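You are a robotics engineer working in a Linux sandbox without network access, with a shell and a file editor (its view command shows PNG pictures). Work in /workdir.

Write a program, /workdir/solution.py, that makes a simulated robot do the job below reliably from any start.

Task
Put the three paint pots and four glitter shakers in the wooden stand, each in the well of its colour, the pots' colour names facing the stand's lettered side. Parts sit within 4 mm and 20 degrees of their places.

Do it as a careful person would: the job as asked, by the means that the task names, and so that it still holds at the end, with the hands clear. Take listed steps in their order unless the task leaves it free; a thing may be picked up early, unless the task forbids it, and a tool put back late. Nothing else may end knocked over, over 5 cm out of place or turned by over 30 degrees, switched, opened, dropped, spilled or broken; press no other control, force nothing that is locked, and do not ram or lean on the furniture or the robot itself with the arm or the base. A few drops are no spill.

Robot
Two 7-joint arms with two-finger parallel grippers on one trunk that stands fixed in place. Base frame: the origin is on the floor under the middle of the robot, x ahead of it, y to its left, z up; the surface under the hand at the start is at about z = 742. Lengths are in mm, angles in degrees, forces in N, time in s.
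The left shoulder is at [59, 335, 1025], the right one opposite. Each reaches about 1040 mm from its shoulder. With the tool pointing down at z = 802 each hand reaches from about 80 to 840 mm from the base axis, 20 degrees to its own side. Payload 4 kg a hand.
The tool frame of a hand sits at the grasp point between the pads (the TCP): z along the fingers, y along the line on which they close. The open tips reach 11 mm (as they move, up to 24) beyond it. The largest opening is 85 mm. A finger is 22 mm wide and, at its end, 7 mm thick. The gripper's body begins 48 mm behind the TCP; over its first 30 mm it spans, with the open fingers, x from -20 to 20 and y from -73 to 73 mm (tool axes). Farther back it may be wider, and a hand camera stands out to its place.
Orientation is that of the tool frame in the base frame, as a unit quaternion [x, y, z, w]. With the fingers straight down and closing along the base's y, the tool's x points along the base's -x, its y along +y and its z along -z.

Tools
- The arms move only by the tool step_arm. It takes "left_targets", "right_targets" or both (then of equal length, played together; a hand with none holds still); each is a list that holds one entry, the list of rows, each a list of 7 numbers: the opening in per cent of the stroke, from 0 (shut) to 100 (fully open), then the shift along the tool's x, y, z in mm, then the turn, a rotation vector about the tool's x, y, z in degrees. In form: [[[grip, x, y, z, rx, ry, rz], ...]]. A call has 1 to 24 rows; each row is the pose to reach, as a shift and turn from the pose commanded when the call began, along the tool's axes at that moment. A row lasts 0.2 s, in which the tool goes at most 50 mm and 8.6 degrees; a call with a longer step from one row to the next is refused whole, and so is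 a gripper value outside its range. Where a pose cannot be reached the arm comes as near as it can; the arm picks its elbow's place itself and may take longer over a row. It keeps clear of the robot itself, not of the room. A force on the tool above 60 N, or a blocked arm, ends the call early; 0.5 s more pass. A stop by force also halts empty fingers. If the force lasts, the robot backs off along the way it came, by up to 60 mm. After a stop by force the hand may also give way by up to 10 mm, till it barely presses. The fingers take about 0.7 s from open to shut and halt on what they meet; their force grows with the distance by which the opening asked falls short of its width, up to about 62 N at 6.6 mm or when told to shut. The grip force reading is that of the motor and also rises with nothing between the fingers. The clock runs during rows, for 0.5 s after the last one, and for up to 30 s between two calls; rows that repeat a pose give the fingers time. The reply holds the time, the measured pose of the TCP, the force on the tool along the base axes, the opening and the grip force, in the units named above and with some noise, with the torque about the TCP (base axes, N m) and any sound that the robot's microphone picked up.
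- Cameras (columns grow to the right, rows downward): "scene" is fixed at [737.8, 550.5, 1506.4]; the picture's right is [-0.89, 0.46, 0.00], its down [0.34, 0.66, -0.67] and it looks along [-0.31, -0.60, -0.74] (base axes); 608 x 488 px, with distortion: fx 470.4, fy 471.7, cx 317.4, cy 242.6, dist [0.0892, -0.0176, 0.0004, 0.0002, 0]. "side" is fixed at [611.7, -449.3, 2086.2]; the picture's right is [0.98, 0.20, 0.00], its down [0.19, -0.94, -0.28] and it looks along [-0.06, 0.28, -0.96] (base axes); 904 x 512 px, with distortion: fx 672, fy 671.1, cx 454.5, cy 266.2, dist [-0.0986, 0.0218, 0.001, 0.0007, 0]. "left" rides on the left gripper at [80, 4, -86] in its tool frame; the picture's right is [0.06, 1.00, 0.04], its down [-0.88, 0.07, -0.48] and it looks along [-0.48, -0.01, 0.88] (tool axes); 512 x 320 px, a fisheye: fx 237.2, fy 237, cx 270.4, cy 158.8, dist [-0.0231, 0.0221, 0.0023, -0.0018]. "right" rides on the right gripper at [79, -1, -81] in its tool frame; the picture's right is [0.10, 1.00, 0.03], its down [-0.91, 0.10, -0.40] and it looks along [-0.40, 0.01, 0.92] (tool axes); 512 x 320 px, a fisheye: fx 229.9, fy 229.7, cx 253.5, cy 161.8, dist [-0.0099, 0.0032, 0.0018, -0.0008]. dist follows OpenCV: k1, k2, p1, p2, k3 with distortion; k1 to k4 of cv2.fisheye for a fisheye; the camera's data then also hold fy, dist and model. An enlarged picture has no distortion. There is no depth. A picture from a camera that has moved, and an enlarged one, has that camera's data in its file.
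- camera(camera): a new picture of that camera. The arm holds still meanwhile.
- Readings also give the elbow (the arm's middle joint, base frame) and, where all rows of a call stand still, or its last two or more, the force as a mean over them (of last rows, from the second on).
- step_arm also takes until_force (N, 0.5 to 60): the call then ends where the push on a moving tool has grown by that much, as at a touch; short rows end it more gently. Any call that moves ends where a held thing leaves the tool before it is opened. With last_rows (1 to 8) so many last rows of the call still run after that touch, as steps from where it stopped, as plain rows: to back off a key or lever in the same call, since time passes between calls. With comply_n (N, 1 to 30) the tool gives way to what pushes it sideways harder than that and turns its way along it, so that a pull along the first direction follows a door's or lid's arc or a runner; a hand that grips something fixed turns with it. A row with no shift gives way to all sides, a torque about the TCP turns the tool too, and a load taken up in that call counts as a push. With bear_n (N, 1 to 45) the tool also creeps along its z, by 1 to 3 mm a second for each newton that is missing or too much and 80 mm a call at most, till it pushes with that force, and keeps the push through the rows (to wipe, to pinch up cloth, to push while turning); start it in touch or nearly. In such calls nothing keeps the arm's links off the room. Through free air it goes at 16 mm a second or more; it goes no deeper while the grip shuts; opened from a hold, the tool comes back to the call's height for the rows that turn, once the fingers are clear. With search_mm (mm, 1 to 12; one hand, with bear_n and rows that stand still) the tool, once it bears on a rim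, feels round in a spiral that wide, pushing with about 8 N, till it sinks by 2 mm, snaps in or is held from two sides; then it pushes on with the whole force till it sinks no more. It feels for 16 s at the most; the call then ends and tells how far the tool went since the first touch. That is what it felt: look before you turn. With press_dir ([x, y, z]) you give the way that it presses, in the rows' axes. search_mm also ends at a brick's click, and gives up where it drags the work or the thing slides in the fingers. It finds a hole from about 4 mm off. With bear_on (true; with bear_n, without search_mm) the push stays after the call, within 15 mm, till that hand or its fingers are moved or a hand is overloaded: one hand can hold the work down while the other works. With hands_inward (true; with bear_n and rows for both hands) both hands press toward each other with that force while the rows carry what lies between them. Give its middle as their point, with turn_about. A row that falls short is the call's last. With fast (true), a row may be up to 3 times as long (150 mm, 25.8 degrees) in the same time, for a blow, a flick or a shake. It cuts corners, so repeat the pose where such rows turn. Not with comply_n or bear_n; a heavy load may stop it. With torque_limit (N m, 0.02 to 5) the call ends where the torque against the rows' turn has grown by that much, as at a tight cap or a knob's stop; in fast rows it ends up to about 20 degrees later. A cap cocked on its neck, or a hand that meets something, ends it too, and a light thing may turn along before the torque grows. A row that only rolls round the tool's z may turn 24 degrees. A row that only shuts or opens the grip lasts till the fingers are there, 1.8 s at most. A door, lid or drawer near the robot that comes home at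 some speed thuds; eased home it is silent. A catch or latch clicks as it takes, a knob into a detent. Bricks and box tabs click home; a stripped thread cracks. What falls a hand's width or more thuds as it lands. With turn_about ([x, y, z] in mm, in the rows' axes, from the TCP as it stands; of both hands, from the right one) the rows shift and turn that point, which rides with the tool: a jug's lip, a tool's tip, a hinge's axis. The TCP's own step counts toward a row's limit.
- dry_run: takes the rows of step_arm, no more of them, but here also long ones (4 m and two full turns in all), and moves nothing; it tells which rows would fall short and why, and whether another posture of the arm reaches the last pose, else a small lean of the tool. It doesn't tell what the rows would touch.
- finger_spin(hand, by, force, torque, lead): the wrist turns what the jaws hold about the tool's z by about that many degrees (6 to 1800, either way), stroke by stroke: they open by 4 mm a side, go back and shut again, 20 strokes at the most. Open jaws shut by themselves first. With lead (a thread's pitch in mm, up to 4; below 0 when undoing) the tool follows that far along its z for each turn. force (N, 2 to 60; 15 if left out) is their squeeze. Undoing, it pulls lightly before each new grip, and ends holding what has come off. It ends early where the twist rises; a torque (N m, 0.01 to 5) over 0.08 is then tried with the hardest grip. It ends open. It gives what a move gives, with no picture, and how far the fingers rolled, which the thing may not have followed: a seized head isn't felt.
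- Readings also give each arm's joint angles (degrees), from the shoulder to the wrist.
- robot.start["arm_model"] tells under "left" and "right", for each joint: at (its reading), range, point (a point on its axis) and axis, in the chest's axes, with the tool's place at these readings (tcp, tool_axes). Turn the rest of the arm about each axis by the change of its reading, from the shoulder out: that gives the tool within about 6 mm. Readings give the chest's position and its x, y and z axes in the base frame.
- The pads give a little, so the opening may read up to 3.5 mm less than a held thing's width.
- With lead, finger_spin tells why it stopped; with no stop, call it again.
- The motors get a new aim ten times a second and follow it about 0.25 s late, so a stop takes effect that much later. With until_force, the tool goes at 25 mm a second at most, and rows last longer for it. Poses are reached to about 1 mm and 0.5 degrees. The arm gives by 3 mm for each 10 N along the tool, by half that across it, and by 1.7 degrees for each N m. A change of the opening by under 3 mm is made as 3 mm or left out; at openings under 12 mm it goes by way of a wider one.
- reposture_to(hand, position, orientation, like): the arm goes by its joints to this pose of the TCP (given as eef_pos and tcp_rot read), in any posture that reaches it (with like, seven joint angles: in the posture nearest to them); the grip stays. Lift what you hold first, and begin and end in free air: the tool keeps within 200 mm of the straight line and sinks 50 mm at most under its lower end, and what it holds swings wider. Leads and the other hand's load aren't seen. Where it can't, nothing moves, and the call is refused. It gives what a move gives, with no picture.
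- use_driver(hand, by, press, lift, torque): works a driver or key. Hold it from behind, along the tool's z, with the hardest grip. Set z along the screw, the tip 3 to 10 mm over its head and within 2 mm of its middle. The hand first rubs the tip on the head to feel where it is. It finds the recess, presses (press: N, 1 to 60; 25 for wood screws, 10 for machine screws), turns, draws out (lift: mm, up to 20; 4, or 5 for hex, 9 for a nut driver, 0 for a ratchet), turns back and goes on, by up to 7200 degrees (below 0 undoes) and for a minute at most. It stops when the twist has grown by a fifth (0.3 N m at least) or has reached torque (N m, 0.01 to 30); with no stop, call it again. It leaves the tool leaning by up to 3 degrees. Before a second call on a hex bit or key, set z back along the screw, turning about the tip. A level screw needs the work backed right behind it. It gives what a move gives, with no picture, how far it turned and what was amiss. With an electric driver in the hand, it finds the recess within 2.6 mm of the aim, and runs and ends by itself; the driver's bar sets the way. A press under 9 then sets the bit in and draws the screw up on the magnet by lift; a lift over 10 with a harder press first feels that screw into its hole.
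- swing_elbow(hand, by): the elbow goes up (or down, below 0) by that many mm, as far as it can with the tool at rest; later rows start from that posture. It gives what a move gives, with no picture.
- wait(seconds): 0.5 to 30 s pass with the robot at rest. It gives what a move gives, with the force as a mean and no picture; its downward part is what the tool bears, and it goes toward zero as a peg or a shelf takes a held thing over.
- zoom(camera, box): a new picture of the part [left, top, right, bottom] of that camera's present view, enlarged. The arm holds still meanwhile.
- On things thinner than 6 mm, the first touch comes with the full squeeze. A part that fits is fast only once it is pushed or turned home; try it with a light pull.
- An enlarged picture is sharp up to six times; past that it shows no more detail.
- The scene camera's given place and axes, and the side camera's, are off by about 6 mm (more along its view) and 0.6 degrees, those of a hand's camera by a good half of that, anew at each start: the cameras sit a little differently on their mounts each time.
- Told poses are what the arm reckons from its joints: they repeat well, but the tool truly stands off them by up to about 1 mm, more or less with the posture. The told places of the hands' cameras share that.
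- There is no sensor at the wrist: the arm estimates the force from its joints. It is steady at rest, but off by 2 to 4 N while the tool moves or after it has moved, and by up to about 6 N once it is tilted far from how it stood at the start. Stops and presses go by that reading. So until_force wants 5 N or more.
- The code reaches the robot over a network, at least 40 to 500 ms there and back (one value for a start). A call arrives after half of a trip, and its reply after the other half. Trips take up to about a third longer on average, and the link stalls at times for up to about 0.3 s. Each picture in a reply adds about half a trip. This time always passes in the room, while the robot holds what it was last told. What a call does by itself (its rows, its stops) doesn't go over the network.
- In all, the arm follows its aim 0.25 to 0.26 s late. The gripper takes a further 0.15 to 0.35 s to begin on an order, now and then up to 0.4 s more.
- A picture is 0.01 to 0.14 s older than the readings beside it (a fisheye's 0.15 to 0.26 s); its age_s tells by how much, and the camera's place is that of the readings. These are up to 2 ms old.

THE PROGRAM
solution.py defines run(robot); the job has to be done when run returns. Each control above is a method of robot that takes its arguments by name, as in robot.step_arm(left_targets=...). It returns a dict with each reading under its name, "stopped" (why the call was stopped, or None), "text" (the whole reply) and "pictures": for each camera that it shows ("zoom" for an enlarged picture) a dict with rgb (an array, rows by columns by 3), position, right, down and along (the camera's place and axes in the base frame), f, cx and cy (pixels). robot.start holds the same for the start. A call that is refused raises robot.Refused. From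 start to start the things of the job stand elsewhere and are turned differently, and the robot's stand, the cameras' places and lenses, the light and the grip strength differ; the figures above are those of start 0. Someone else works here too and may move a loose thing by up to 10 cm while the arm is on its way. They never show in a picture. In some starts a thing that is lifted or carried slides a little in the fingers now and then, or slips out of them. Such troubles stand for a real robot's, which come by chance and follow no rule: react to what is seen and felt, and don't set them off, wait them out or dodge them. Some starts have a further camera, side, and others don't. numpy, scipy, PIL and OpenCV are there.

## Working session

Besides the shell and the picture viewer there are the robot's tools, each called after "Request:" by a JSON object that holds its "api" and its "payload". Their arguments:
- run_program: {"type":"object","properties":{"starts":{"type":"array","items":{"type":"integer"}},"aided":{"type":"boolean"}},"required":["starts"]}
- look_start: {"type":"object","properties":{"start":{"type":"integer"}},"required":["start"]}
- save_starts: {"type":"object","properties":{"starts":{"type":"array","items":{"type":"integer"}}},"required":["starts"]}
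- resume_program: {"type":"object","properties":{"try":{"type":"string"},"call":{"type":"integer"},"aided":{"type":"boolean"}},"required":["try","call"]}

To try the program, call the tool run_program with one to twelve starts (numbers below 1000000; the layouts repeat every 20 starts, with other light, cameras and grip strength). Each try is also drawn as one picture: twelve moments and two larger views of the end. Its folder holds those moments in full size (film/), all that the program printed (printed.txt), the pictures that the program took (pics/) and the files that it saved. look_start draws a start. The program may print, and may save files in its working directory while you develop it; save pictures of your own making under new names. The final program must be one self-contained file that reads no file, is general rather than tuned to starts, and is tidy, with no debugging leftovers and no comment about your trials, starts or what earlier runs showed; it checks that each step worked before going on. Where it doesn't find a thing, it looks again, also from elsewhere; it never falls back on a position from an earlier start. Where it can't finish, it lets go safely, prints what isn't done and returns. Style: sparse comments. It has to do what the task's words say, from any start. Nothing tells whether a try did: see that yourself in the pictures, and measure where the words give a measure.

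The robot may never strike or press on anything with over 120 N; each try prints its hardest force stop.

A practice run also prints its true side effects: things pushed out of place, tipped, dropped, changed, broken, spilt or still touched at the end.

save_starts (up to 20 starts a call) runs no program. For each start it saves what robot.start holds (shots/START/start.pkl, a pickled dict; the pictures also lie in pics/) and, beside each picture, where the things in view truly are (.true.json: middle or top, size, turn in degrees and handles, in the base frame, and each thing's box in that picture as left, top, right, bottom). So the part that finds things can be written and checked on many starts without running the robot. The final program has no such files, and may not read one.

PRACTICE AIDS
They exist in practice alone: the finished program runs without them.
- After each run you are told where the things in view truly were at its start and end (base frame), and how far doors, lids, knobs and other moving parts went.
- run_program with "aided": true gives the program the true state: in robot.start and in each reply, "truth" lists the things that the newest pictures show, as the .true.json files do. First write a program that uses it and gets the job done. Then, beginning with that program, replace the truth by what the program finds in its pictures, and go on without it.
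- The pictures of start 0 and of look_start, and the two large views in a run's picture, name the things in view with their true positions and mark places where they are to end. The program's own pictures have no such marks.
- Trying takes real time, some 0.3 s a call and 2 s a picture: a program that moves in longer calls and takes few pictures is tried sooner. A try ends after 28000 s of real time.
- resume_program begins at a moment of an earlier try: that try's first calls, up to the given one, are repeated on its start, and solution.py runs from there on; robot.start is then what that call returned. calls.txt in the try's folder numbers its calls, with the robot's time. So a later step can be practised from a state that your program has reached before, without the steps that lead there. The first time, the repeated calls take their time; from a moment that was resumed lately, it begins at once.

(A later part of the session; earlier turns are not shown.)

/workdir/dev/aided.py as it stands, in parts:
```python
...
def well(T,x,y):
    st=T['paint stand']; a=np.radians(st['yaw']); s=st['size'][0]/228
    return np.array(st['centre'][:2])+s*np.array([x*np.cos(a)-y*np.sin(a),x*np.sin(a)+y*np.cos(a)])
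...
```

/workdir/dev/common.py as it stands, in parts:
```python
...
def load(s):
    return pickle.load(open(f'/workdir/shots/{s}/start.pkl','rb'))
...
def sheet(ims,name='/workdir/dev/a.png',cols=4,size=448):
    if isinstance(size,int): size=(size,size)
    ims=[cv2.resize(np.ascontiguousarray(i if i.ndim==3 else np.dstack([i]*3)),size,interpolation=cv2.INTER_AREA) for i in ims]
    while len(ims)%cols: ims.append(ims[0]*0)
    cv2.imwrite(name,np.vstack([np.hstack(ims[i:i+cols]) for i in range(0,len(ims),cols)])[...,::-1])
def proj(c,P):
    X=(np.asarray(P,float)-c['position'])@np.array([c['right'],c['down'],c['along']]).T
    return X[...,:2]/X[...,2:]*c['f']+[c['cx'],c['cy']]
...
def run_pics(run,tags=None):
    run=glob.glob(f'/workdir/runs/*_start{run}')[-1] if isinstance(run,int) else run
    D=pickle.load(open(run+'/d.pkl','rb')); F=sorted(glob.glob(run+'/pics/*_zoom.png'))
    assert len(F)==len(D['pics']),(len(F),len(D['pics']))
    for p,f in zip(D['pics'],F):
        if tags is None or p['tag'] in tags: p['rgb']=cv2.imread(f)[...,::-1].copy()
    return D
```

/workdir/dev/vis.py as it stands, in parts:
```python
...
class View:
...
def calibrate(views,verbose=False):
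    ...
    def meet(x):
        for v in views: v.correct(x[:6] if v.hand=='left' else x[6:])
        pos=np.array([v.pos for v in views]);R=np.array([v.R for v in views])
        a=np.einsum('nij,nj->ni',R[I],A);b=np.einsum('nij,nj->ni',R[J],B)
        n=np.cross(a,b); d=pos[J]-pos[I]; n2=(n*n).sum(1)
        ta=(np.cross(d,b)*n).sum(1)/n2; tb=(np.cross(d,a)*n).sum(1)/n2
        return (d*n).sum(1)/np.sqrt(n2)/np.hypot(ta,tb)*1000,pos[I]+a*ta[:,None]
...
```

View /workdir/dev/a.png

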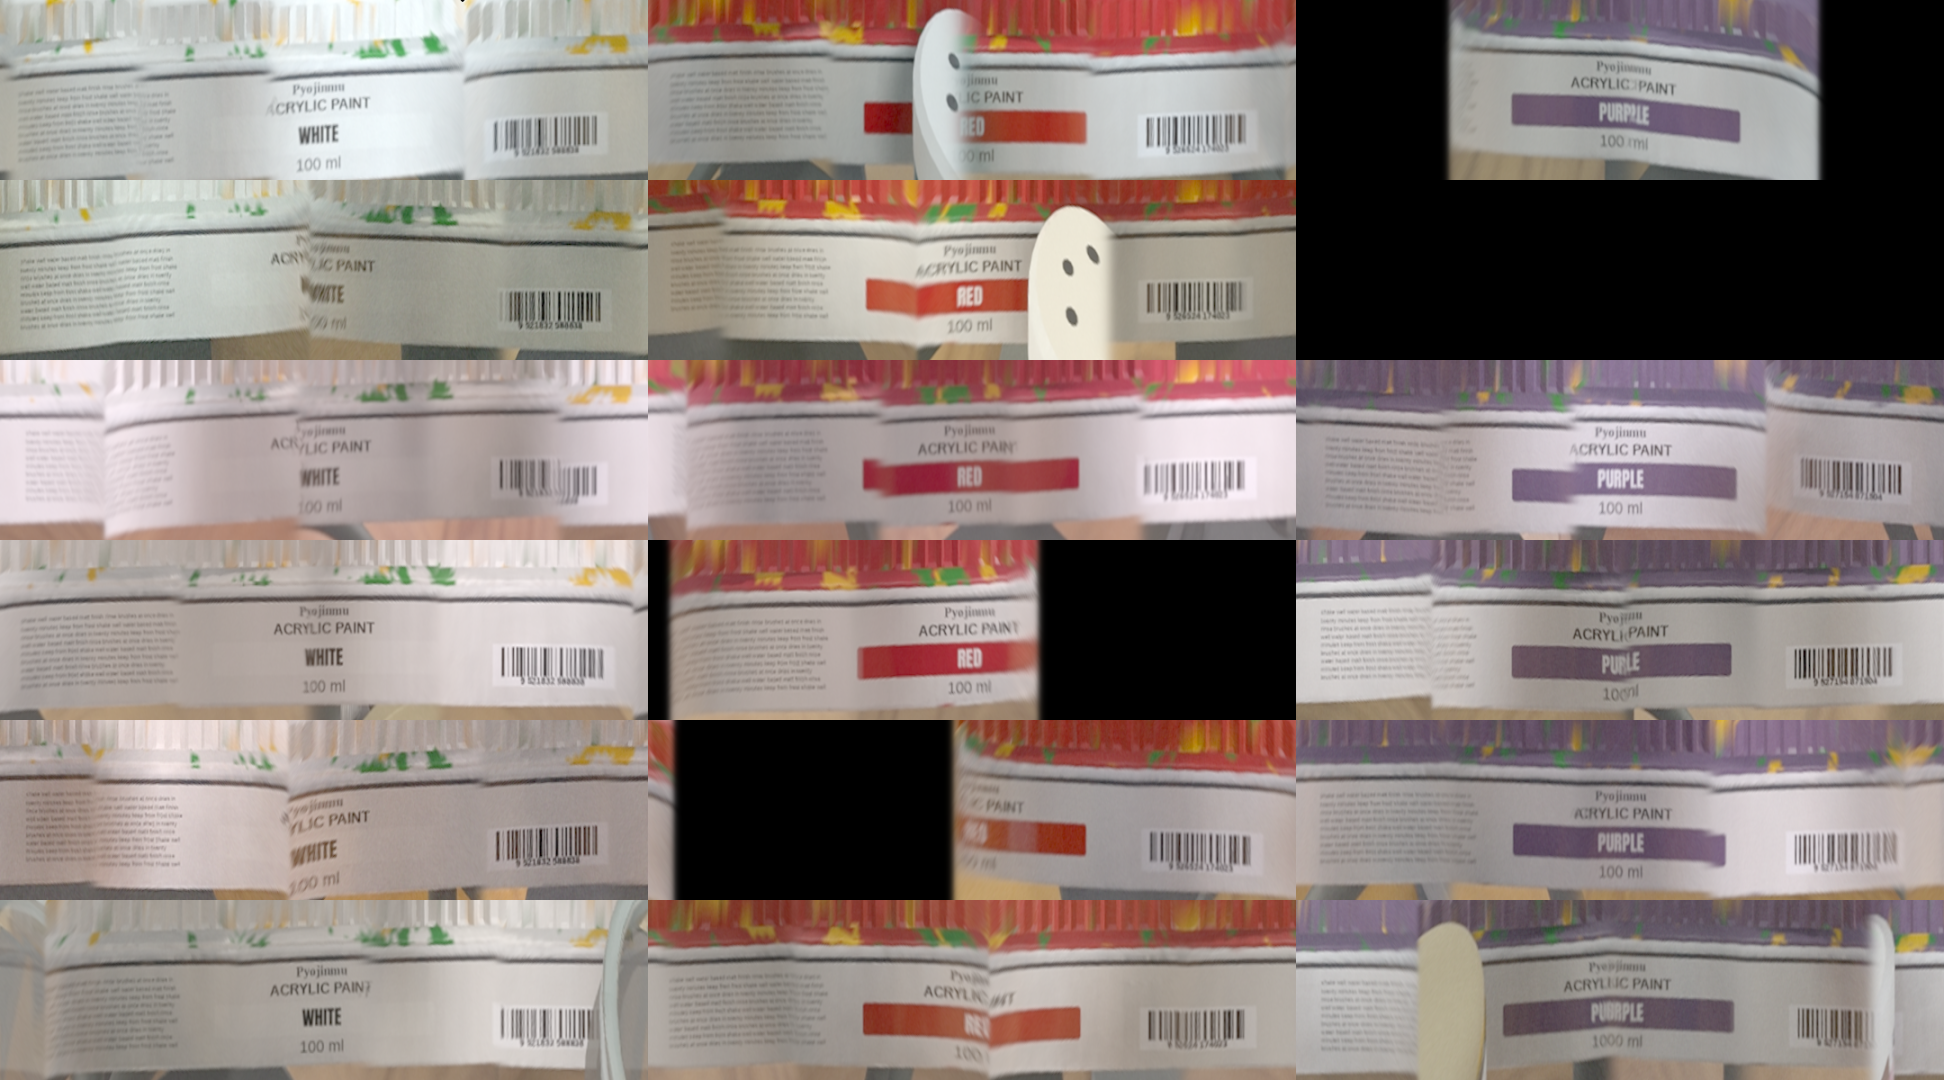

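```bash
cd /workdir; mkdir -p dev/src; cat > dev/src/1_base.py <<'E'
"""Puts three paint pots and four glitter shakers into the wells of their colours.

The hand cameras survey the table in stereo pairs, which gives a height map, the stand
and the parts. Each part is then moved with a grasp that is clear at both ends, and is
looked at before the grip, in the hand and in its well. Any surprise starts a new survey.
Lengths are in mm and angles in degrees; a pose is (x, y, z, yaw, pitch).
"""
import itertools
from dataclasses import dataclass, replace

import cv2
import numpy as np
from scipy import ndimage
from scipy.optimize import least_squares, linear_sum_assignment, minimize
from scipy.spatial import Delaunay
from scipy.spatial.transform import Rotation

HANDS = ('left', 'right')
SIDE = {'left': 1, 'right': -1}
UP = np.array([0., 0., 1.])
CELL, CORNER, GRID = 2., np.array([100., -720.]), (460, 720)
LOWEST, HIGHEST = 640., 1020.


@dataclass(frozen=True)
class Kind:
    """Nominal sizes of a part and its well; the stand's measured scale applies to all."""
    name: str
    radius: float
    height: float
    rim: float
    floor: float
    grips: tuple


POT = Kind('pot', radius=30, height=53, rim=34.8, floor=8, grips=(31, 21))
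SHAKER = Kind('shaker', radius=16, height=78, rim=20.3, floor=26, grips=(34, 22))
WELLS = [(POT, x, -28) for x in (-75, 0, 75)] + [(SHAKER, x, 35) for x in (-84, -28, 28, 84)]
HALF_LENGTH = 114
TIERS = {POT: (-63, 7, 23.5), SHAKER: (7, 63, 50)}  # from y, to y, height


class Trouble(Exception):
    """Something is not as it was seen or planned."""


def wrap(angle):
    return (angle + 180) % 360 - 180


def length(v):
    return np.linalg.norm(v, axis=-1)


def unit(v):
    return v / length(v)[..., None]


def heading(angle):
    a = np.radians(angle)
    return np.stack([np.cos(a), np.sin(a), np.zeros_like(a)], -1)


def bearing(v):
    return np.degrees(np.arctan2(v[..., 1], v[..., 0]))


def spin(rotvec):
    return cv2.Rodrigues(np.radians(rotvec))[0]


def lattice(*axes):
    return np.stack(np.meshgrid(*axes, indexing='ij'), -1)


def cells(points):
    index = np.rint((points[..., :2] - CORNER) / CELL).astype(int)
    return index[..., 0].clip(0, GRID[0] - 1), index[..., 1].clip(0, GRID[1] - 1)


def maximise(score, x, steps):
    simplex = np.vstack([np.zeros(len(steps)), np.eye(len(steps))])
    best = minimize(lambda u: -score(x + u @ steps), simplex[0], method='Nelder-Mead',
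                    options={'initial_simplex': simplex, 'xatol': .06, 'fatol': 1})
    return x + best.x @ steps, -best.fun


PLACES = lattice(np.arange(GRID[0]), np.arange(GRID[1])) * CELL + CORNER


# ---------------------------------------------------------------- the gripper's shape

def tool_axes(yaw, pitch):
    return spin([0., 0., yaw]) @ spin([0., -pitch, 0.]) * [-1, 1, -1]


def tip_depth(opening):
    return np.sqrt(57.15 ** 2 - (opening / 2 - 4.9) ** 2) - 32.4


def finger_boxes(opening):
    t, h = tip_depth(opening), opening / 2
    links = ((11, h, h + 7, t - 38, t), (8, h, h + 13, t - 38, t - 7), (14, h, h + 21, t - 50, t - 36),
             (19, h, max(h + 31, 52), t - 75, t - 43), (20, 0, max(h + 32, 68), t - 110, t - 60))
    return [((-x, x), (s * y0, s * y1), (z0, z1)) for s in (-1, 1) for x, y0, y1, z0, z1 in links]


def hand_points(opening):
    body = [((-38, 38), (-42, 42), (-140, -80)), ((-55, -28), (-20, 20), (-115, -70)),
            ((38, 98), (-15, 15), (-120, -80)), ((30, 74), (-47, 47), (-170, -122))]
    points = []
    for box in finger_boxes(opening) + body:
        block = lattice(*[np.linspace(a, b, int(abs(b - a) / 7) + 2) for a, b in box])
        skin = np.ones(block.shape[:3], bool)
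        skin[1:-1, :, :-1] = False
        points.append(block[skin])
    return np.vstack(points)


E
cat > dev/src/2_views.py <<'E'
# ---------------------------------------------------------------- pictures and depth

class View:
    """An enlarged picture of a hand camera, with the fingers masked out."""

    def __init__(self, picture, hand, tcp, axes, opening):
        self.hand, self.rgb = hand, picture['rgb']
        self.image = np.sqrt(self.rgb.astype(np.float32)) * 16
        self.f, self.centre = picture['f'], np.array([picture['cx'], picture['cy']])
        self.told = np.array(picture['position']), np.array([picture[k] for k in ('right', 'down', 'along')]).T
        self.position, self.axes = self.told
        free = np.ones(self.rgb.shape[:2], np.uint8)
        for box in finger_boxes(opening):
            corners = lattice(*box).reshape(-1, 3) @ axes.T + tcp
            cv2.fillConvexPoly(free, cv2.convexHull(self.project(corners).astype(np.int32)), 0)
        self.free = (cv2.distanceTransform(free, cv2.DIST_L2, 3) > .04 * self.f).astype(np.uint8)

    def correct(self, error):
        self.position = self.told[0] + self.told[1] @ error[:3]
        self.axes = self.told[1] @ spin(error[3:])

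    def project(self, points):
        local = (points - self.position) @ self.axes
        return local[..., :2] / np.maximum(local[..., 2:], 5) * self.f + self.centre

    def rays(self, pixels):
        return unit(np.c_[(pixels - self.centre) / self.f, np.ones(len(pixels))])

    def sample(self, points):
        """Colours at these points, and which of them the picture shows."""
        shape = points.shape[:-1]
        pixels = self.project(points).astype(np.float32).reshape(shape[0], -1, 2)
        colours = cv2.remap(self.image, pixels, None, cv2.INTER_LINEAR, borderMode=cv2.BORDER_REPLICATE)
        seen = cv2.remap(self.free, pixels, None, cv2.INTER_NEAREST)
        return colours.reshape(*shape, 3), seen.reshape(shape) > 0


def views_of(views, point, count):
    showing = [v for v in views if v.sample(point[None])[1][0]]
    return sorted(showing, key=lambda v: length(v.position - point))[:count]


def median_colour(samples):
    colours = np.vstack([colour[seen] for colour, seen in samples] + [np.full((1, 3), 128)])
    return np.median(colours, axis=0)


def colour_gap(a, b):
    d = np.log(a + 20) - np.log(b + 20)
    return np.hypot(length(d - d.mean()), .5 * d.mean())


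def calibrate(views):
    """Mounting errors of both cameras: those that make the rays to matched features meet."""
    sift = cv2.SIFT_create(900, contrastThreshold=.012, enable_precise_upscale=True)
    features = {}
    for i, view in enumerate(views):
        keys, codes = sift.detectAndCompute(cv2.cvtColor(view.rgb, cv2.COLOR_RGB2GRAY), view.free)
        if len(keys) > 2:
            features[i] = view.rays(np.array([k.pt for k in keys])), np.sqrt(codes / codes.sum(1, keepdims=True))
    matches = []
    for i, j in itertools.combinations(features, 2):
        if 45 < length(views[i].position - views[j].position) < 450:
            for best, second in cv2.BFMatcher().knnMatch(features[i][1], features[j][1], k=2):
                if best.distance < .75 * second.distance:
                    matches.append((i, j, features[i][0][best.queryIdx], features[j][0][best.trainIdx]))
    first, other, first_ray, other_ray = map(np.array, zip(*matches))

    def misses(x):
        for view in views:
            view.correct(x[:6] if view.hand == 'left' else x[6:])
        places, axes = np.array([v.position for v in views]), np.array([v.axes for v in views])
        a, b = np.einsum('nij,nj->ni', axes[first], first_ray), np.einsum('nij,nj->ni', axes[other], other_ray)
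        base, normal = places[other] - places[first], np.cross(a, b)
        far_a, far_b = ((np.cross(base, ray) * normal).sum(1) / length(normal) ** 2 for ray in (b, a))
        return (base * unit(normal)).sum(1) / np.hypot(far_a, far_b) * 1000, places[first, 2] + a[:, 2] * far_a

    x, spread = np.zeros(12), np.tile([4, 4, 4, .4, .4, .4], 2)
    for gate in (25, 8, 4):
        miss, z = misses(x)
        keep = (abs(miss) < gate) & (z > -80) & (z < HIGHEST)
        x = least_squares(lambda u: np.r_[misses(u)[0][keep], u / spread], x,
                          loss='cauchy', f_scale=gate / 5, x_scale=spread).x
    return {'left': x[:6], 'right': x[6:]}


def stereo_points(a, b, focal=260, size=640, span=80):
    along = unit(b.position - a.position)
    across = unit(np.cross(-UP, along))
    steps = (np.arange(size) - size / 2) / focal
    rays = lattice(steps, steps, [1.])[:, :, 0] @ np.array([across, along, np.cross(along, across)])
    (left, in_left), (right, in_right) = (v.sample(v.position + rays * 300) for v in (a, b))
    right *= left[in_left & in_right].mean() / right[in_left & in_right].mean()
    pair = [np.pad((image * seen[..., None]).clip(0, 255).astype(np.uint8), ((0, 0), (span, 0), (0, 0)))
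            for image, seen in ((left, in_left), (right, in_right))]
    matcher = cv2.StereoSGBM_create(0, span, 5, P1=300, P2=2400, disp12MaxDiff=1, preFilterCap=31, uniquenessRatio=12,
                                    speckleWindowSize=40, speckleRange=1, mode=cv2.STEREO_SGBM_MODE_HH)
    shift = matcher.compute(*pair)[:, span:] / 16
    in_left, in_right = (cv2.erode(seen.astype(np.uint8), np.ones((7, 7))) > 0 for seen in (in_left, in_right))
    i, j = np.nonzero(in_left & (shift > 12))
    both = in_right[i, np.maximum(0, j - shift[i, j].astype(int))]
    i, j = i[both], j[both]
    return a.position + rays[i, j] * (length(b.position - a.position) * focal / shift[i, j])[:, None]


def height_map(pairs):
    """Highest point in each cell on which two stereo pairs agree."""
    shape = (*GRID, int((HIGHEST - LOWEST) / 4))
    votes, clouds = np.zeros(shape, np.uint8), []
    for a, b in pairs:
        points = stereo_points(a, b)
        index = np.rint((points - [*CORNER, LOWEST]) / [CELL, CELL, 4]).astype(int)
        inside = ((index > 0) & (index < np.array(shape) - 1)).all(1)
        seen = np.zeros(shape, bool)
        for (i, j), k in itertools.product(((0, 0), (1, 0), (-1, 0), (0, 1), (0, -1)), (-1, 0, 1)):
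            seen[tuple((index[inside] + [i, j, k]).T)] = True
        votes += seen
        clouds.append((points[inside], index[inside]))
    heights = np.full(GRID, LOWEST, np.float32)
    for points, index in clouds:
        points = points[votes[tuple(index.T)] >= 2]
        np.maximum.at(heights, cells(points), points[:, 2].astype(np.float32))
    return cv2.medianBlur(heights, 3)


def edge_score(views, points, normals, gap):
    """Mean contrast, from 0 to 1, across an outline; leading axes of points are alternatives."""
    probes = points[..., None, :] + normals[:, None] * gap * np.linspace(-.9, .9, 6)[:, None]
    total = count = 0
    for view in views:
        colours, seen = view.sample(probes)
        step, seen = length(np.einsum('...kc,k->...c', colours, np.repeat([-1 / 3, 1 / 3], 3))), seen.all(-1)
        total, count = total + (seen * step / (step + 30)).sum(-1), count + seen.sum(-1)
    return total / np.maximum(count, .3 * len(normals))


E
cat > dev/src/3_find.py <<'E'
# ---------------------------------------------------------------- the stand

@dataclass
class Stand:
    """The lettered side, with the low tier, lies toward the stand's own -y."""
    x: float
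    y: float
    yaw: float
    scale: float
    top: float
    stretch: float

    def z(self, height):
        return self.top + (height - TIERS[SHAKER][2]) * self.stretch

    def world(self, local):
        local = np.asarray(local, float)
        points = local @ spin([0., 0., self.yaw]).T * self.scale + [self.x, self.y, 0]
        points[..., 2] = self.z(local[..., 2])
        return points

    def seat(self, well):
        """Where the middle of a part's top is when the part sits in this well."""
        kind, x, y = WELLS[well]
        return self.world([x, y, kind.floor + kind.height])

    def heights(self, margin=0):
        x, y = np.moveaxis((PLACES - [self.x, self.y]) @ spin([0., 0., self.yaw])[:2, :2] / self.scale, -1, 0)
        heights = np.zeros(GRID, np.float32)
        for y0, y1, height in TIERS.values():
            heights[(abs(x) < HALF_LENGTH + margin) & (y > y0 - margin) & (y < y1 + margin)] = self.z(height)
        return heights


def stand_outline():
    points, normals = [], []
    for kind, x, y in WELLS:
        ring = heading(np.linspace(0, 360, int(kind.rim), endpoint=False))
        points.append(ring * kind.rim + [x, y, TIERS[kind][2]])
        normals.append(ring)
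    for y0, y1, z in TIERS.values():
        for x in (-HALF_LENGTH, HALF_LENGTH):
            points.append(np.linspace([x, y0 + 5, z], [x, y1 - 5, z], 10))
            normals.append(heading(np.zeros(10)))
    for y, z in (TIERS[POT][::2], TIERS[SHAKER][::2], TIERS[SHAKER][1:]):
        points.append(np.linspace([5 - HALF_LENGTH, y, z], [HALF_LENGTH - 5, y, z], 20))
        normals.append(heading(np.full(20, 90.)))
    return np.vstack(points), np.vstack(normals)


def fit_stand(views, stand, gaps, free=range(6)):
    points, normals = stand_outline()
    views = views_of(views, stand.world([0, 0, 40]), 10)
    x, score = np.array(list(vars(stand).values())), 0
    for gap in gaps:
        steps = np.diag([1, 1, .6, .012, 1.5, .05])[list(free)] * gap / 2
        x, score = maximise(
            lambda u: edge_score(views, Stand(*u).world(points), normals @ spin([0., 0., u[2]]).T, gap), x, steps)
    return Stand(*x), score


def guess_stand(heights):
    """Best match of the two tiers with the height map."""
    coarse = heights[::2, ::2]
    offsets = lattice(*[np.arange(-38, 39) * 2 * CELL] * 2)
    levels = np.arange(LOWEST + 70, HIGHEST - 140, 4)
    best = (-1, None)
    for yaw in range(0, 360, 6):
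        x, y = np.moveaxis(offsets @ spin([0., 0., yaw])[:2, :2], -1, 0)
        solid = np.all([np.hypot(x - u, y - v) > kind.rim - 5 for kind, u, v in WELLS], 0) & (abs(x) < HALF_LENGTH)
        low, high = (solid & (y > y0) & (y < y1) for y0, y1, _ in TIERS.values())
        around = ndimage.binary_dilation(high, iterations=7) & ~ndimage.binary_dilation(high, iterations=3)
        for top in levels:
            tiers = [np.float32(abs(coarse - z) < 5) for z in (top, top - TIERS[SHAKER][2] + TIERS[POT][2])]
            if tiers[0].sum() < .6 * high.sum():
                continue
            match = (cv2.filter2D(tiers[0], -1, high / high.sum() - around / around.sum())
                     + cv2.filter2D(tiers[1], -1, low / low.sum()))
            if match.max() > best[0]:
                place = PLACES[::2, ::2][np.unravel_index(match.argmax(), match.shape)]
                best = match.max(), Stand(*place, yaw, 1, top, 1)
    return best[1]


def well_colour(views, stand, well):
    kind, x, y = WELLS[well]
    rim = stand.world(heading(np.arange(0, 360, 10.)) * (kind.rim - 1.8) + [x, y, TIERS[kind][2]])
    return median_colour(v.sample(rim) for v in views_of(views, rim.mean(0), 4))


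E
cat > dev/ev.py <<'E'
import sys,time,glob; sys.path.insert(0,'/workdir/dev')
from common import *
exec(''.join(open(f).read() for f in sorted(glob.glob('/workdir/dev/src/*.py'))))
import os
def mkview(p,cal=None):
    v=View(p,p['hand'],np.array(p['tcp']),Rotation.from_quat(p['rot']).as_matrix(),p['width']); v.p=p
    if cal: v.correct(cal[v.hand])
    return v
def dataset(s,tags=()):
    D=run_pics(s,['survey',*tags]); S=[p for p in D['pics'] if p['tag']=='survey'][:36]; V=[mkview(p) for p in S]
    f=f'/workdir/dev/cache_{s}.pkl'
    if os.path.exists(f): cal,H=pickle.load(open(f,'rb'))
    else:
        cal=calibrate(V)
        for v in V: v.correct(cal[v.hand])
        H=height_map([(V[i],V[i+2]) for i in range(36) if i%4<2]); pickle.dump((cal,H),open(f,'wb'))
    for v in V: v.correct(cal[v.hand])
    T={t['name']:t for p in S for t in p['truth'] or []}
    return D,V,cal,H,T
OLD=(100,102,121,103,124,105,106,127,108,109,110)
np.set_printoptions(suppress=True,linewidth=200,precision=2)
E
cat > dev/t7.py <<'E'
from ev import *
for s in OLD:
    D,V,cal,H,T=dataset(s); t=time.time()
    g=guess_stand(H); t1=time.time(); st,sc=fit_stand(V,g,(6,3,1.5)); tt=T['paint stand']
    tr=np.array([*tt['centre'][:2],tt['yaw']%360,tt['size'][0]/228,tt['foot_top_z'][1],tt['size'][2]/50])
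    print(s,np.array(list(vars(g).values()))-tr,(np.array(list(vars(st).values()))-tr)*[1,1,1,100,1,100],round(sc,3),round(t1-t,1),round(time.time()-t1,1))
E
cd dev; python3 t7.py
```

```text
100 [-1. -1.  2.  0.  6.  0.] [ 0.64 -1.1  -0.2   0.01 -0.88 -0.19] 0.537 16.2 0.4
102 [-5. -4. -1.  0.  6.  0.] [-1.52  0.14  0.03 -0.15  0.83 -1.31] 0.526 17.0 0.3
121 [-3. -4.  0.  0. 10.  0.] [-1.12  0.06  0.13 -0.19  0.38 -2.02] 0.56 17.1 0.4
103 [-4.  1. -3.  0.  4.  0.] [-0.65 -0.05  0.46 -0.58  2.07  0.16] 0.494 12.7 0.4
124 [-2.  2.  3.  0.  6.  0.] [-0.32  0.29  0.03 -0.05  0.23 -1.74] 0.569 14.2 0.4
105 [-3. -4.  3.  0.  3.  0.] [-0.15  0.23  0.15 -0.01  0.15 -1.33] 0.56 14.2 0.3
106 [-4.  1.  1.  0.  4.  0.] [-0.36  0.02 -0.26 -0.2   0.05 -1.73] 0.569 15.3 0.4
127 [-5.   -1.    0.   -0.05  8.    0.06] [ 1.01 -0.12  0.43  0.03 -0.38 -1.46] 0.519 20.8 0.5
108 [ 0. -3. -1.  0.  9.  0.] [-0.09  1.76 -0.28 -0.37  2.06 -2.39] 0.565 17.3 0.3
109 [-2.  0.  2.  0.  7.  0.] [ 0.67 -0.87  0.36 -0.09  0.34 -0.29] 0.56 17.6 0.5
110 [-4.  1.  0.  0.  7.  0.] [ 0.14  0.72 -0.43 -0.24  0.05 -1.01] 0.507 17.2 0.5
```

```bash
cd /workdir/dev; python3 - <<'E'
import re
f='src/2_views.py'; s=open(f).read()
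old=s[s.index("    heights = np.full(GRID, LOWEST, np.float32)\n    for points, index in clouds"):s.index("def edge_score")]
new='''    points = np.vstack([points[votes[tuple(index.T)] >= 2] for points, index in clouds])
    peak, total, count = np.zeros((3, *GRID))
    np.maximum.at(peak, cells(points), points[:, 2])
    points = points[points[:, 2] > peak[cells(points)] - 12]
    np.add.at(total, cells(points), points[:, 2] - LOWEST)
    np.add.at(count, cells(points), 1)
    return cv2.medianBlur(np.float32(LOWEST + total / np.maximum(count, 1)), 3)


'''
s=s.replace(old,new).replace('"""Highest point in each cell on which two stereo pairs agree."""','"""Height of the topmost surface in each cell on which two stereo pairs agree."""'); open(f,'w').write(s)
f='src/3_find.py'; s=open(f).read()
s=s.replace("range(0, 360, 6):","range(0, 360, 8):").replace("HIGHEST - 140, 4)","HIGHEST - 140, 5)"); open(f,'w').write(s)
E
rm cache_*.pkl
cat > t8.py <<'E'
from ev import *
RING=heading(np.arange(0,360,7.5))
HR=heading(np.arange(0,360,360/84))
def hole(views,c,r,w):
    tot=0
    for v in views:
        col,seen=v.sample(c+HR[:,None]*(r+np.array([-w,0,w]))[:,None])
        g=col.mean((1,2)); tot=tot+np.fft.rfft(g)[7]/g.sum()
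    return abs(tot)/len(views)
for s in OLD:
    D,V,cal,H,T=dataset(s,['label','hover','shut','lifted']); 
    g=guess_stand(H); st,sc=fit_stand(V,g,(6,3,1.5)); tt=T['paint stand']; sx=tt['size'][0]/228; sz=tt['size'][2]/50
    tr=np.array([*tt['centre'][:2],tt['yaw']%360,tt['size'][0]/228,tt['foot_top_z'][1],tt['size'][2]/50])
    print(s,np.array(list(vars(g).values()))-tr,(np.array(list(vars(st).values()))-tr)*[1,1,1,100,1,100],round(sc,3))
    pickle.dump(vars(st),open(f'stand_{s}.pkl','wb'))
    if s not in (100,103,127,109): continue
    for n,t in T.items():
        if n.startswith('pot of'):
            c=np.r_[t['centre'][:2],t['foot_top_z'][0]+53*sz]; vs=views_of(V,c,8); x=np.r_[c,30*sx]
            for gap in (3,1.5): x,sc=maximise(lambda u:edge_score(vs,u[:3]+RING*u[3],RING,gap),x,np.eye(4)*gap/2)
            out=[(x[:3]-c),round(x[3]/sx,2),round(sc,2)]
            vs=[mkview(p,cal) for p in D['pics'] if p['name']==n and p['tag']=='label']
            if len(vs)>2:
                for gap in (2,1): x,sc=maximise(lambda u:edge_score(vs,u[:3]+RING*u[3],RING,gap),x,np.eye(4)*gap/2)
                out+=[(x[:3]-c),round(x[3]/sx,2),round(sc,2)]
            print('  ',n,*out)
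        if n.endswith('shaker'):
            c=np.r_[t['centre'][:2],t['foot_top_z'][1]]; vs=views_of(V,c,8); x=np.r_[c,15*sx]
            for gap in (3,1.5): x,sc=maximise(lambda u:edge_score(vs,u[:3]+RING*u[3],RING,gap),x,np.eye(4)*gap/2)
            out=[(x[:3]-c),round(x[3]/sx,2),round(sc,2)]
            x[3]=8.8*sx
            x,sc=maximise(lambda u:hole(vs,u[:3],u[3],.6),x,np.eye(4)*.7)
            print('  ',n,*out,(x[:3]-c),round(x[3]/sx,2),round(sc,3))
E
python3 t8.py
```

```text
100 [-5. -1. -2.  0. -2.  0.] [ 0.62 -1.11 -0.21 -0.   -0.89 -0.22] 0.537
   pot of red paint [ 0.09 -1.05 -1.96] 29.83 0.49 [-0.31 -1.15  0.13] 29.69 0.54
   pot of white paint [ 0.27 -1.23 -4.23] 30.51 0.65 [-0.37 -0.11 -2.36] 30.1 0.55
   pot of purple paint [ 0.58 -0.01 -3.89] 30.34 0.45
   teal glitter shaker [ 0.65 -1.52 -4.23] 16.57 0.63 [ 0.86 -1.16 -1.66] 7.98 0.041
   gold glitter shaker [ 0.59 -0.35 -5.53] 16.76 0.63 [ 0.37 -0.25 -2.63] 8.03 0.051
   pink glitter shaker [ 0.09 -0.34 -4.45] 16.63 0.64 [-0.1  -0.2  -2.01] 7.99 0.047
   black glitter shaker [ 0.73 -1.24 -3.91] 16.6 0.65 [ 0.56 -0.99 -1.89] 8.01 0.054
102 [-5.  0.  3.  0.  3.  0.] [-1.61  0.13  0.02 -0.18  0.96 -1.5 ] 0.525
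121 [-3.  0. -4.  0.  3.  0.] [-0.95  0.05  0.15 -0.17  0.6  -2.05] 0.553
103 [-4. -3. -1.  0.  1.  0.] [-0.6  -0.05  0.45 -0.56  1.94 -0.24] 0.494
   pot of red paint [-0.44  0.73 -0.42] 29.98 0.44 [-0.2   0.48  0.79] 29.72 0.54
   pot of white paint [ 0.63 -0.5   1.27] 30.19 0.65 [ 0.31 -0.02  1.2 ] 29.47 0.63
   pot of purple paint [-0.11 -1.32  0.17] 29.93 0.42 [-0.86 -0.52  0.11] 29.85 0.48
   gold glitter shaker [ 0.61 -0.55 -0.51] 16.18 0.61 [0.23 0.15 0.77] 7.99 0.029
   teal glitter shaker [-0.21 -0.19  1.79] 15.65 0.63 [-0.39  0.45  1.84] 7.98 0.024
   pink glitter shaker [ 0.99 -2.17 -2.78] 16.49 0.61 [ 0.59 -1.77 -0.28] 7.99 0.058
   black glitter shaker [-2.41 -2.13  1.1 ] 16.5 0.47 [-1.99 -1.88  2.48] 7.97 0.036
124 [-2. -2.  3.  0. -2.  0.] [-0.33  0.3   0.02 -0.05  0.2  -2.04] 0.569
105 [-3. -4. -1.  0. -2.  0.] [-0.13  0.25  0.16  0.03  0.06 -1.32] 0.56
106 [-4.  1.  1.  0. -2.  0.] [-0.36  0.03 -0.27 -0.18  0.08 -1.5 ] 0.569
127 [-1.   -1.   -2.   -0.05  0.    0.06] [ 1.   -0.13  0.44  0.01 -0.31 -1.21] 0.519
   pot of red paint [ 0.71  0.23 -6.65] 31.04 0.48 [ 1.15 -1.48 -5.29] 32.15 0.38
   pot of white paint [ 0.62 -0.88 -1.86] 30.15 0.69 [ 0.59 -0.51 -0.64] 29.71 0.68
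   pot of purple paint [ 0.88 -0.8  -2.8 ] 30.58 0.41
   gold glitter shaker [ 0.27 -0.45 -2.36] 16.46 0.67 [ 0.02 -0.27 -0.21] 7.96 0.071
   pink glitter shaker [ 0.42 -1.51 -2.4 ] 16.47 0.67 [ 0.28 -1.29 -0.45] 7.98 0.066
   teal glitter shaker [ 0.45 -0.77 -3.4 ] 16.79 0.59 [ 0.23 -0.18 -1.66] 7.98 0.039
   black glitter shaker [ 1.2  -0.82 -8.2 ] 17.98 0.64 [  2.66   1.1  -11.54] 6.9 0.01
108 [-4.  1. -3.  0.  2.  0.] [-0.09  1.78 -0.29 -0.35  1.99 -2.58] 0.565
109 [-6.  0.  0.  0. -1.  0.] [ 0.66 -0.9   0.37 -0.1   0.45  0.23] 0.56
   pot of red paint [ 0.17 -0.33 -0.28] 29.74 0.45 [ 0.34 -0.17  0.46] 29.73 0.52
   pot of white paint [ 0.5  -0.35 -0.09] 30.14 0.67 [0.48 0.18 0.45] 29.82 0.63
   pot of purple paint [ 0.63 -1.48  0.16] 29.81 0.39 [ 0.58 -0.89  0.44] 29.69 0.5
   teal glitter shaker [ 0.65 -1.02 -1.46] 16.38 0.63 [ 0.18 -0.61  0.08] 7.94 0.061
   gold glitter shaker [ 0.05 -0.27 -7.09] 17.74 0.63 [-0.03  2.1  -9.75] 7.11 0.014
   pink glitter shaker [ 0.07 -0.64 -1.28] 16.53 0.63 [ 0.02 -0.36  0.3 ] 7.96 0.047
   black glitter shaker [ 0.39 -0.31 -2.42] 16.65 0.62 [ 0.2  -0.04  0.21] 7.96 0.072
110 [-4.  1. -2.  0.  2.  0.] [ 0.12  0.71 -0.43 -0.24  0.15 -0.71] 0.507
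```

```bash
cd /workdir/dev; cat > src/4_parts.py <<'E'
# ---------------------------------------------------------------- the parts

@dataclass
class Part:
    """top is the middle of the lid or cap, front the bearing that a pot's colour name faces."""
    kind: Kind
    top: np.ndarray
    colour: np.ndarray
    front: float = None


def top_score(views, kind, scale, centres, gap):
    """How well a lid's outline, or a cap's ring of seven holes, fits at these centres."""
    ring = heading(np.arange(0, 360, 6.))
    if kind is POT:
        return edge_score(views, centres[..., None, :] + ring * (kind.radius - .2) * scale, ring, gap)
    radii = kind.radius / 2 * scale + np.array([-.5, 0, .5]) * gap
    total = 0
    for view in views:
        grey = view.sample(centres[..., None, None, :] + ring[:, None] * radii[:, None])[0].mean((-2, -1))
        power = abs(np.fft.rfft(grey)) ** 2
        total = total + power[..., 7::7].sum(-1) / (power[..., 2:].sum(-1) + 2e-4 * power[..., 0] + 1)
    return total / len(views)


def fit_top(views, kind, scale, centre, spans):
    """Best place of an upright part's top within centre +- spans, and its score."""
    spans = np.array(spans, float)
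    steps = lattice(*[np.linspace(-1, 1, int(length(s) / .8) | 1) for s in spans]).reshape(-1, len(spans))
    centres = centre + steps @ spans
    centre = centres[top_score(views, kind, scale, centres, 2.2).argmax()]
    return maximise(lambda c: top_score(views, kind, scale, c, 1.2), centre, unit(spans) * .6)


def side_points(kind, stand, top, angles, heights):
    foot = top - UP * kind.height * stand.stretch
    return foot + heading(angles) * (kind.radius - .8) * stand.scale + heights[:, None, None] * stand.stretch * UP


def part_colour(views, kind, stand, top):
    if kind is POT:
        lid = top + heading(np.arange(0, 360, 15.)) * np.array([8, 16, 22])[:, None, None]
        return median_colour(v.sample(lid) for v in views)
    slanted = [v for v in views if unit(v.position - top)[2] < .97] or views
    return median_colour(v.sample(side_points(kind, stand, top, bearing(v.position - top) + np.arange(-40, 41, 10.),
                                              np.arange(12, 48, 3.))) for v in slanted)


def find_parts(views, heights, stand, colours):
    """Upright parts on the table or in the stand, by the well of their colour."""
    parts, on_table = {}, stand.heights(margin=8) == 0
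    for kind in (POT, SHAKER):
        wells = [i for i, well in enumerate(WELLS) if well[0] is kind]
        level, radius = stand.z(kind.height), kind.radius * stand.scale / CELL
        disc = cv2.getStructuringElement(cv2.MORPH_ELLIPSE, (int(2 * radius + 3) | 1,) * 2)
        fill = cv2.filter2D(np.float32(abs(heights - level) < 8), -1, disc / disc.sum()) * on_table
        guesses = [(stand.seat(i), 4) for i in wells]
        while fill.max() > .25 and len(guesses) < 18:
            place = PLACES[np.unravel_index(fill.argmax(), GRID)]
            fill[length(PLACES - place) < .9 * radius * CELL] = 0
            guesses.append((np.r_[place, level], 9))
        found = []
        for guess, span in guesses:
            near = views_of(views, guess, 8)
            if not near or any(length(guess - part.top) < 1.5 * kind.radius for part in found):
                continue
            top, score = fit_top(near, kind, stand.scale, guess, np.diag([span, span, 4]))
            DBG.append((kind,top,score,guess,part_colour(views_of(views, guess, 14), kind, stand, top)))
            if score > .3:
                found.append(Part(kind, top, part_colour(views_of(views, guess, 14), kind, stand, top)))
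        gaps = np.array([[colour_gap(part.colour, colours[i]) for part in found] for i in wells])
        for i, j in zip(*linear_sum_assignment(gaps)):
            parts[wells[i]] = found[j]
    return parts


E
cat > t9.py <<'E'
from ev import *
import ev
for s in OLD[::2]+(127,):
    D,V,cal,H,T=dataset(s); st=Stand(**pickle.load(open(f'stand_{s}.pkl','rb'))); ev.DBG=[]
    C=[well_colour(V,st,i) for i in range(7)]; t=time.time()
    P=find_parts(V,H,st,C); print(s,round(time.time()-t,1),' '.join(str(c.round().astype(int)) for c in C))
    N={n:t for n,t in T.items() if n.startswith('pot of') or n.endswith('shaker')}; F=[]
    for k,top,sc,g,col in ev.DBG:
        n=min(N,key=lambda n:length(top[:2]-N[n]['centre'][:2])); e=top-np.r_[N[n]['centre'][:2],N[n]['foot_top_z'][1]+3*(k is POT)]
        gp=np.array([colour_gap(col,C[i]) for i in range(7) if WELLS[i][0] is k])
        if length(e)<8: print('   ',n[:12],e.round(1),round(length((g-top)[:2])),round(sc,2),col.round().astype(int),gp)
        else: F.append(f'{k.name[0]}{sc:.2f}/{gp.min():.2f}')
    print('    false',*F)
E
python3 t9.py
```

```text
100 1.3 [179 115 106] [204 206 202] [129 118 128] [119 161 157] [180 167 123] [201 151 167] [97 96 90]
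    pot of white [ 0.1 -0.9 -2.2] 2 0.61 [230 238 238] [0.46 0.07 0.29]
    pot of red p [-0.  -1.1 -2.1] 3 0.44 [195 101 101] [0.13 0.52 0.44]
    pot of purpl [ 0.5  0.4 -3.4] 1 0.41 [146 135 158] [0.38 0.19 0.09]
    teal glitter [ 1.  -1.  -0.9] 3 0.66 [ 90 127 124] [0.11 0.45 0.44 0.27]
    pink glitter [-0.2 -0.3 -2.3] 1 0.69 [179 132 144] [0.4  0.25 0.06 0.27]
    black glitte [ 0.8 -0.9 -1.2] 5 0.8 [93 86 80] [0.36 0.3  0.33 0.06]
    gold glitter [ 0.3 -0.2 -2.4] 2 0.65 [165 151  99] [0.48 0.1  0.33 0.32]
    false p0.27/0.11 p0.26/0.07 p0.26/0.07 s0.05/0.32 s0.05/0.24 s0.04/0.18 s0.03/0.17
121 2.6 [170 102  85] [205 204 190] [119 109 109] [123 158 145] [200 155 160] [179 167 119] [98 98 87]
    pot of white [-1.2 -0.1  0.7] 1 0.71 [216 221 208] [0.51 0.04 0.3 ]
    pot of red p [-0.2 -0.4  0.5] 3 0.52 [187  96  87] [0.1  0.53 0.45]
    pot of purpl [0.2 0.6 2.7] 2 0.42 [145 128 139] [0.4  0.19 0.1 ]
    black glitte [-0.1 -0.2  1. ] 1 0.7 [100  89  74] [0.36 0.32 0.26 0.11]
    pink glitter [-0.5  0.3  2.8] 2 0.86 [189 133 136] [0.4  0.09 0.23 0.3 ]
    gold glitter [-0.5  0.2  0.6] 2 0.93 [155 141  89] [0.44 0.33 0.12 0.3 ]
    teal glitter [-0.2  0.8  2.7] 1 0.73 [ 92 133 122] [0.12 0.44 0.45 0.28]
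    false p0.29/0.07 p0.30/0.07 p0.28/0.04 p0.22/0.09 p0.26/0.09 p0.25/0.09 p0.23/0.09 p0.25/0.08 p0.21/0.11 p0.22/0.09 p0.21/0.09 p0.24/0.09 p0.21/0.10 p0.24/0.09 p0.22/0.19 s0.07/0.25 s0.05/0.19 s0.06/0.27 s0.05/0.21 s0.16/0.12
124 1.2 [167 103  99] [203 197 191] [119 105 113] [195 148 161] [112 145 141] [173 155 118] [96 92 88]
    pot of purpl [-0.6 -0.4 -0.4] 2 0.44 [140 126 142] [0.34 0.19 0.09]
    pot of red p [-0.8 -0.   0.1] 1 0.47 [189  96 102] [0.12 0.48 0.4 ]
    pot of white [ 0.4 -0.4  0.7] 1 0.66 [222 213 211] [0.41 0.04 0.29]
    teal glitter [ 0.1 -0.1  0.9] 1 0.94 [108 130 124] [0.33 0.07 0.34 0.19]
    black glitte [-0.3  0.9  0.3] 4 0.84 [96 83 75] [0.32 0.36 0.26 0.1 ]
    pink glitter [-0.1 -0.5 -0.2] 0 0.93 [172 123 133] [0.09 0.39 0.22 0.26]
    gold glitter [-0.3  0.6  0.9] 1 0.93 [150 131  92] [0.3  0.44 0.1  0.28]
    false p0.27/0.08 p0.28/0.08 p0.25/0.05 s0.07/0.19 s0.05/0.18 s0.03/0.18 s0.07/0.21
106 2.6 [166  97  88] [209 196 192] [130 107 116] [115 144 145] [178 155 114] [201 146 156] [100  89  84]
    pot of white [ 0.7  0.1 -0.4] 2 0.7 [220 209 209] [0.47 0.04 0.28]
    pot of purpl [-0.3 -1.3 -0.4] 1 0.39 [131 115 135] [0.41 0.23 0.09]
    pot of red p [-0.4 -1.9 -0.4] 1 0.41 [177  89  87] [0.09 0.5  0.39]
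    teal glitter [ 0.2 -0.8  0.3] 2 0.87 [ 93 134 137] [0.12 0.52 0.5  0.38]
    pink glitter [ 0.1  0.3 -0.1] 2 0.95 [174 123 125] [0.4  0.21 0.09 0.24]
    gold glitter [-0.1 -0.2  0.2] 0 0.95 [163 136  89] [0.51 0.12 0.33 0.32]
    black glitte [ 0.1 -0.2 -0.2] 1 0.94 [118  95  80] [0.4  0.2  0.28 0.13]
    false p0.30/0.12 p0.28/0.10 p0.31/0.08 p0.23/0.07 p0.25/0.04 p0.27/0.04 p0.26/0.05 p0.29/0.07 p0.22/0.06 p0.24/0.10 p0.29/0.03 p0.22/0.11 p0.22/0.06 p0.29/0.06 p0.22/0.11 s0.06/0.26 s0.07/0.26 s0.04/0.22 s0.06/0.21 s0.02/0.18
108 2.6 [166 111 100] [208 209 208] [137 124 130] [111 150 157] [175 166 129] [200 160 167] [101  97  95]
    pot of white [-0.4  0.4  2.8] 4 0.68 [218 220 223] [0.43 0.03 0.24]
    gold glitter [0.6 1.7 0.9] 2 0.92 [172 156 107] [0.5  0.11 0.28 0.32]
    black glitte [0.4 1.5 1.1] 1 0.94 [107  95  82] [0.4  0.23 0.29 0.11]
    teal glitter [0.  1.  1.1] 3 0.93 [ 92 131 138] [0.07 0.45 0.44 0.31]
    pink glitter [-0.6 -0.2  1.2] 3 0.83 [174 136 142] [0.39 0.19 0.07 0.23]
    false p0.31/0.07 p0.26/0.07 p0.25/0.09 p0.20/0.07 p0.24/0.07 p0.22/0.07 p0.20/0.07 p0.24/0.07 p0.24/0.06 p0.25/0.06 p0.24/0.06 p0.27/0.05 p0.22/0.06 p0.27/0.05 p0.21/0.06 p0.22/0.07 p0.18/0.06 s0.06/0.20 s0.06/0.17 s0.06/0.18 s0.07/0.20 s0.19/0.12
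110 2.6 [169 101  99] [191 184 179] [117 103 110] [195 142 154] [115 141 132] [165 144 108] [94 85 77]
    pot of white [-0.1  0.6  1. ] 2 0.6 [209 202 197] [0.41 0.04 0.28]
    gold glitter [ 0.6  0.9 -0.2] 2 0.9 [172 148 102] [0.29 0.4  0.06 0.3 ]
    pink glitter [ 0.5  0.3 -0.1] 3 0.87 [193 139 158] [0.03 0.35 0.26 0.32]
    teal glitter [ 0.2  0.5 -0.2] 4 0.88 [ 83 130 126] [0.53 0.19 0.53 0.41]
    black glitte [0.4 0.5 0.3] 3 0.86 [102  88  82] [0.28 0.28 0.24 0.04]
    false p0.31/0.13 p0.24/0.09 p0.26/0.10 p0.17/0.03 p0.19/0.04 p0.20/0.05 p0.15/0.04 p0.19/0.05 p0.18/0.05 p0.20/0.04 p0.15/0.05 p0.19/0.04 p0.16/0.03 p0.19/0.05 p0.25/0.05 p0.19/0.02 p0.19/0.02 s0.04/0.21 s0.04/0.35 s0.05/0.24 s0.05/0.23 s0.12/0.14
127 2.3 [172 115  98] [212 203 196] [136 121 125] [190 171 125] [207 156 163] [122 152 150] [109 101  92]
    pot of white [ 0.5 -0.8 -0.6] 4 0.64 [231 227 225] [0.43 0.06 0.27]
    pot of red p [ 0.5  1.  -1.5] 3 0.4 [186 100  89] [0.15 0.5  0.42]
    pot of purpl [ 0.9 -0.7 -0.6] 2 0.37 [141 125 143] [0.36 0.21 0.08]
    black glitte [ 1.1 -0.6 -1.3] 4 0.89 [106  94  82] [0.26 0.3  0.34 0.06]
    pink glitter [ 0.3 -1.3 -0.5] 4 0.92 [179 132 137] [0.21 0.07 0.36 0.22]
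    gold glitter [ 0.1 -0.3 -0.3] 1 0.93 [167 146  98] [0.1  0.3  0.45 0.27]
    teal glitter [ 0.3 -0.2 -1.7] 3 0.74 [101 150 155] [0.53 0.5  0.14 0.4 ]
    false p0.27/0.14 p0.36/0.04 p0.29/0.07 p0.20/0.09 p0.21/0.08 p0.21/0.09 p0.18/0.09 p0.19/0.09 p0.20/0.09 p0.25/0.09 p0.20/0.09 p0.22/0.08 s0.02/0.21 s0.03/0.20 s0.04/0.22 s0.05/0.19 s0.08/0.10 s0.13/0.14
```

```bash
cd /workdir/dev; cat > t10.py <<'E'
from ev import *
ims=[]
for s in (108,110,127):
    D,V,cal,H,T=dataset(s); st=Stand(**pickle.load(open(f'stand_{s}.pkl','rb')))
    ims.append(cv2.applyColorMap(((H-st.z(0)+25)*1.35).clip(0,255).astype(np.uint8),cv2.COLORMAP_TURBO)[...,::-1])
    P=np.dstack([PLACES,np.full(GRID,st.z(53))]); a=0;w=1e-9
    for v in V:
        c,ok=v.sample(P); a=a+c*ok[...,None]; w=w+ok[...,None]
    ims.append((a/w).astype(np.uint8))
sheet(ims,cols=2,size=(864,552))
E
python3 t10.py
```

```text
(no output)
```

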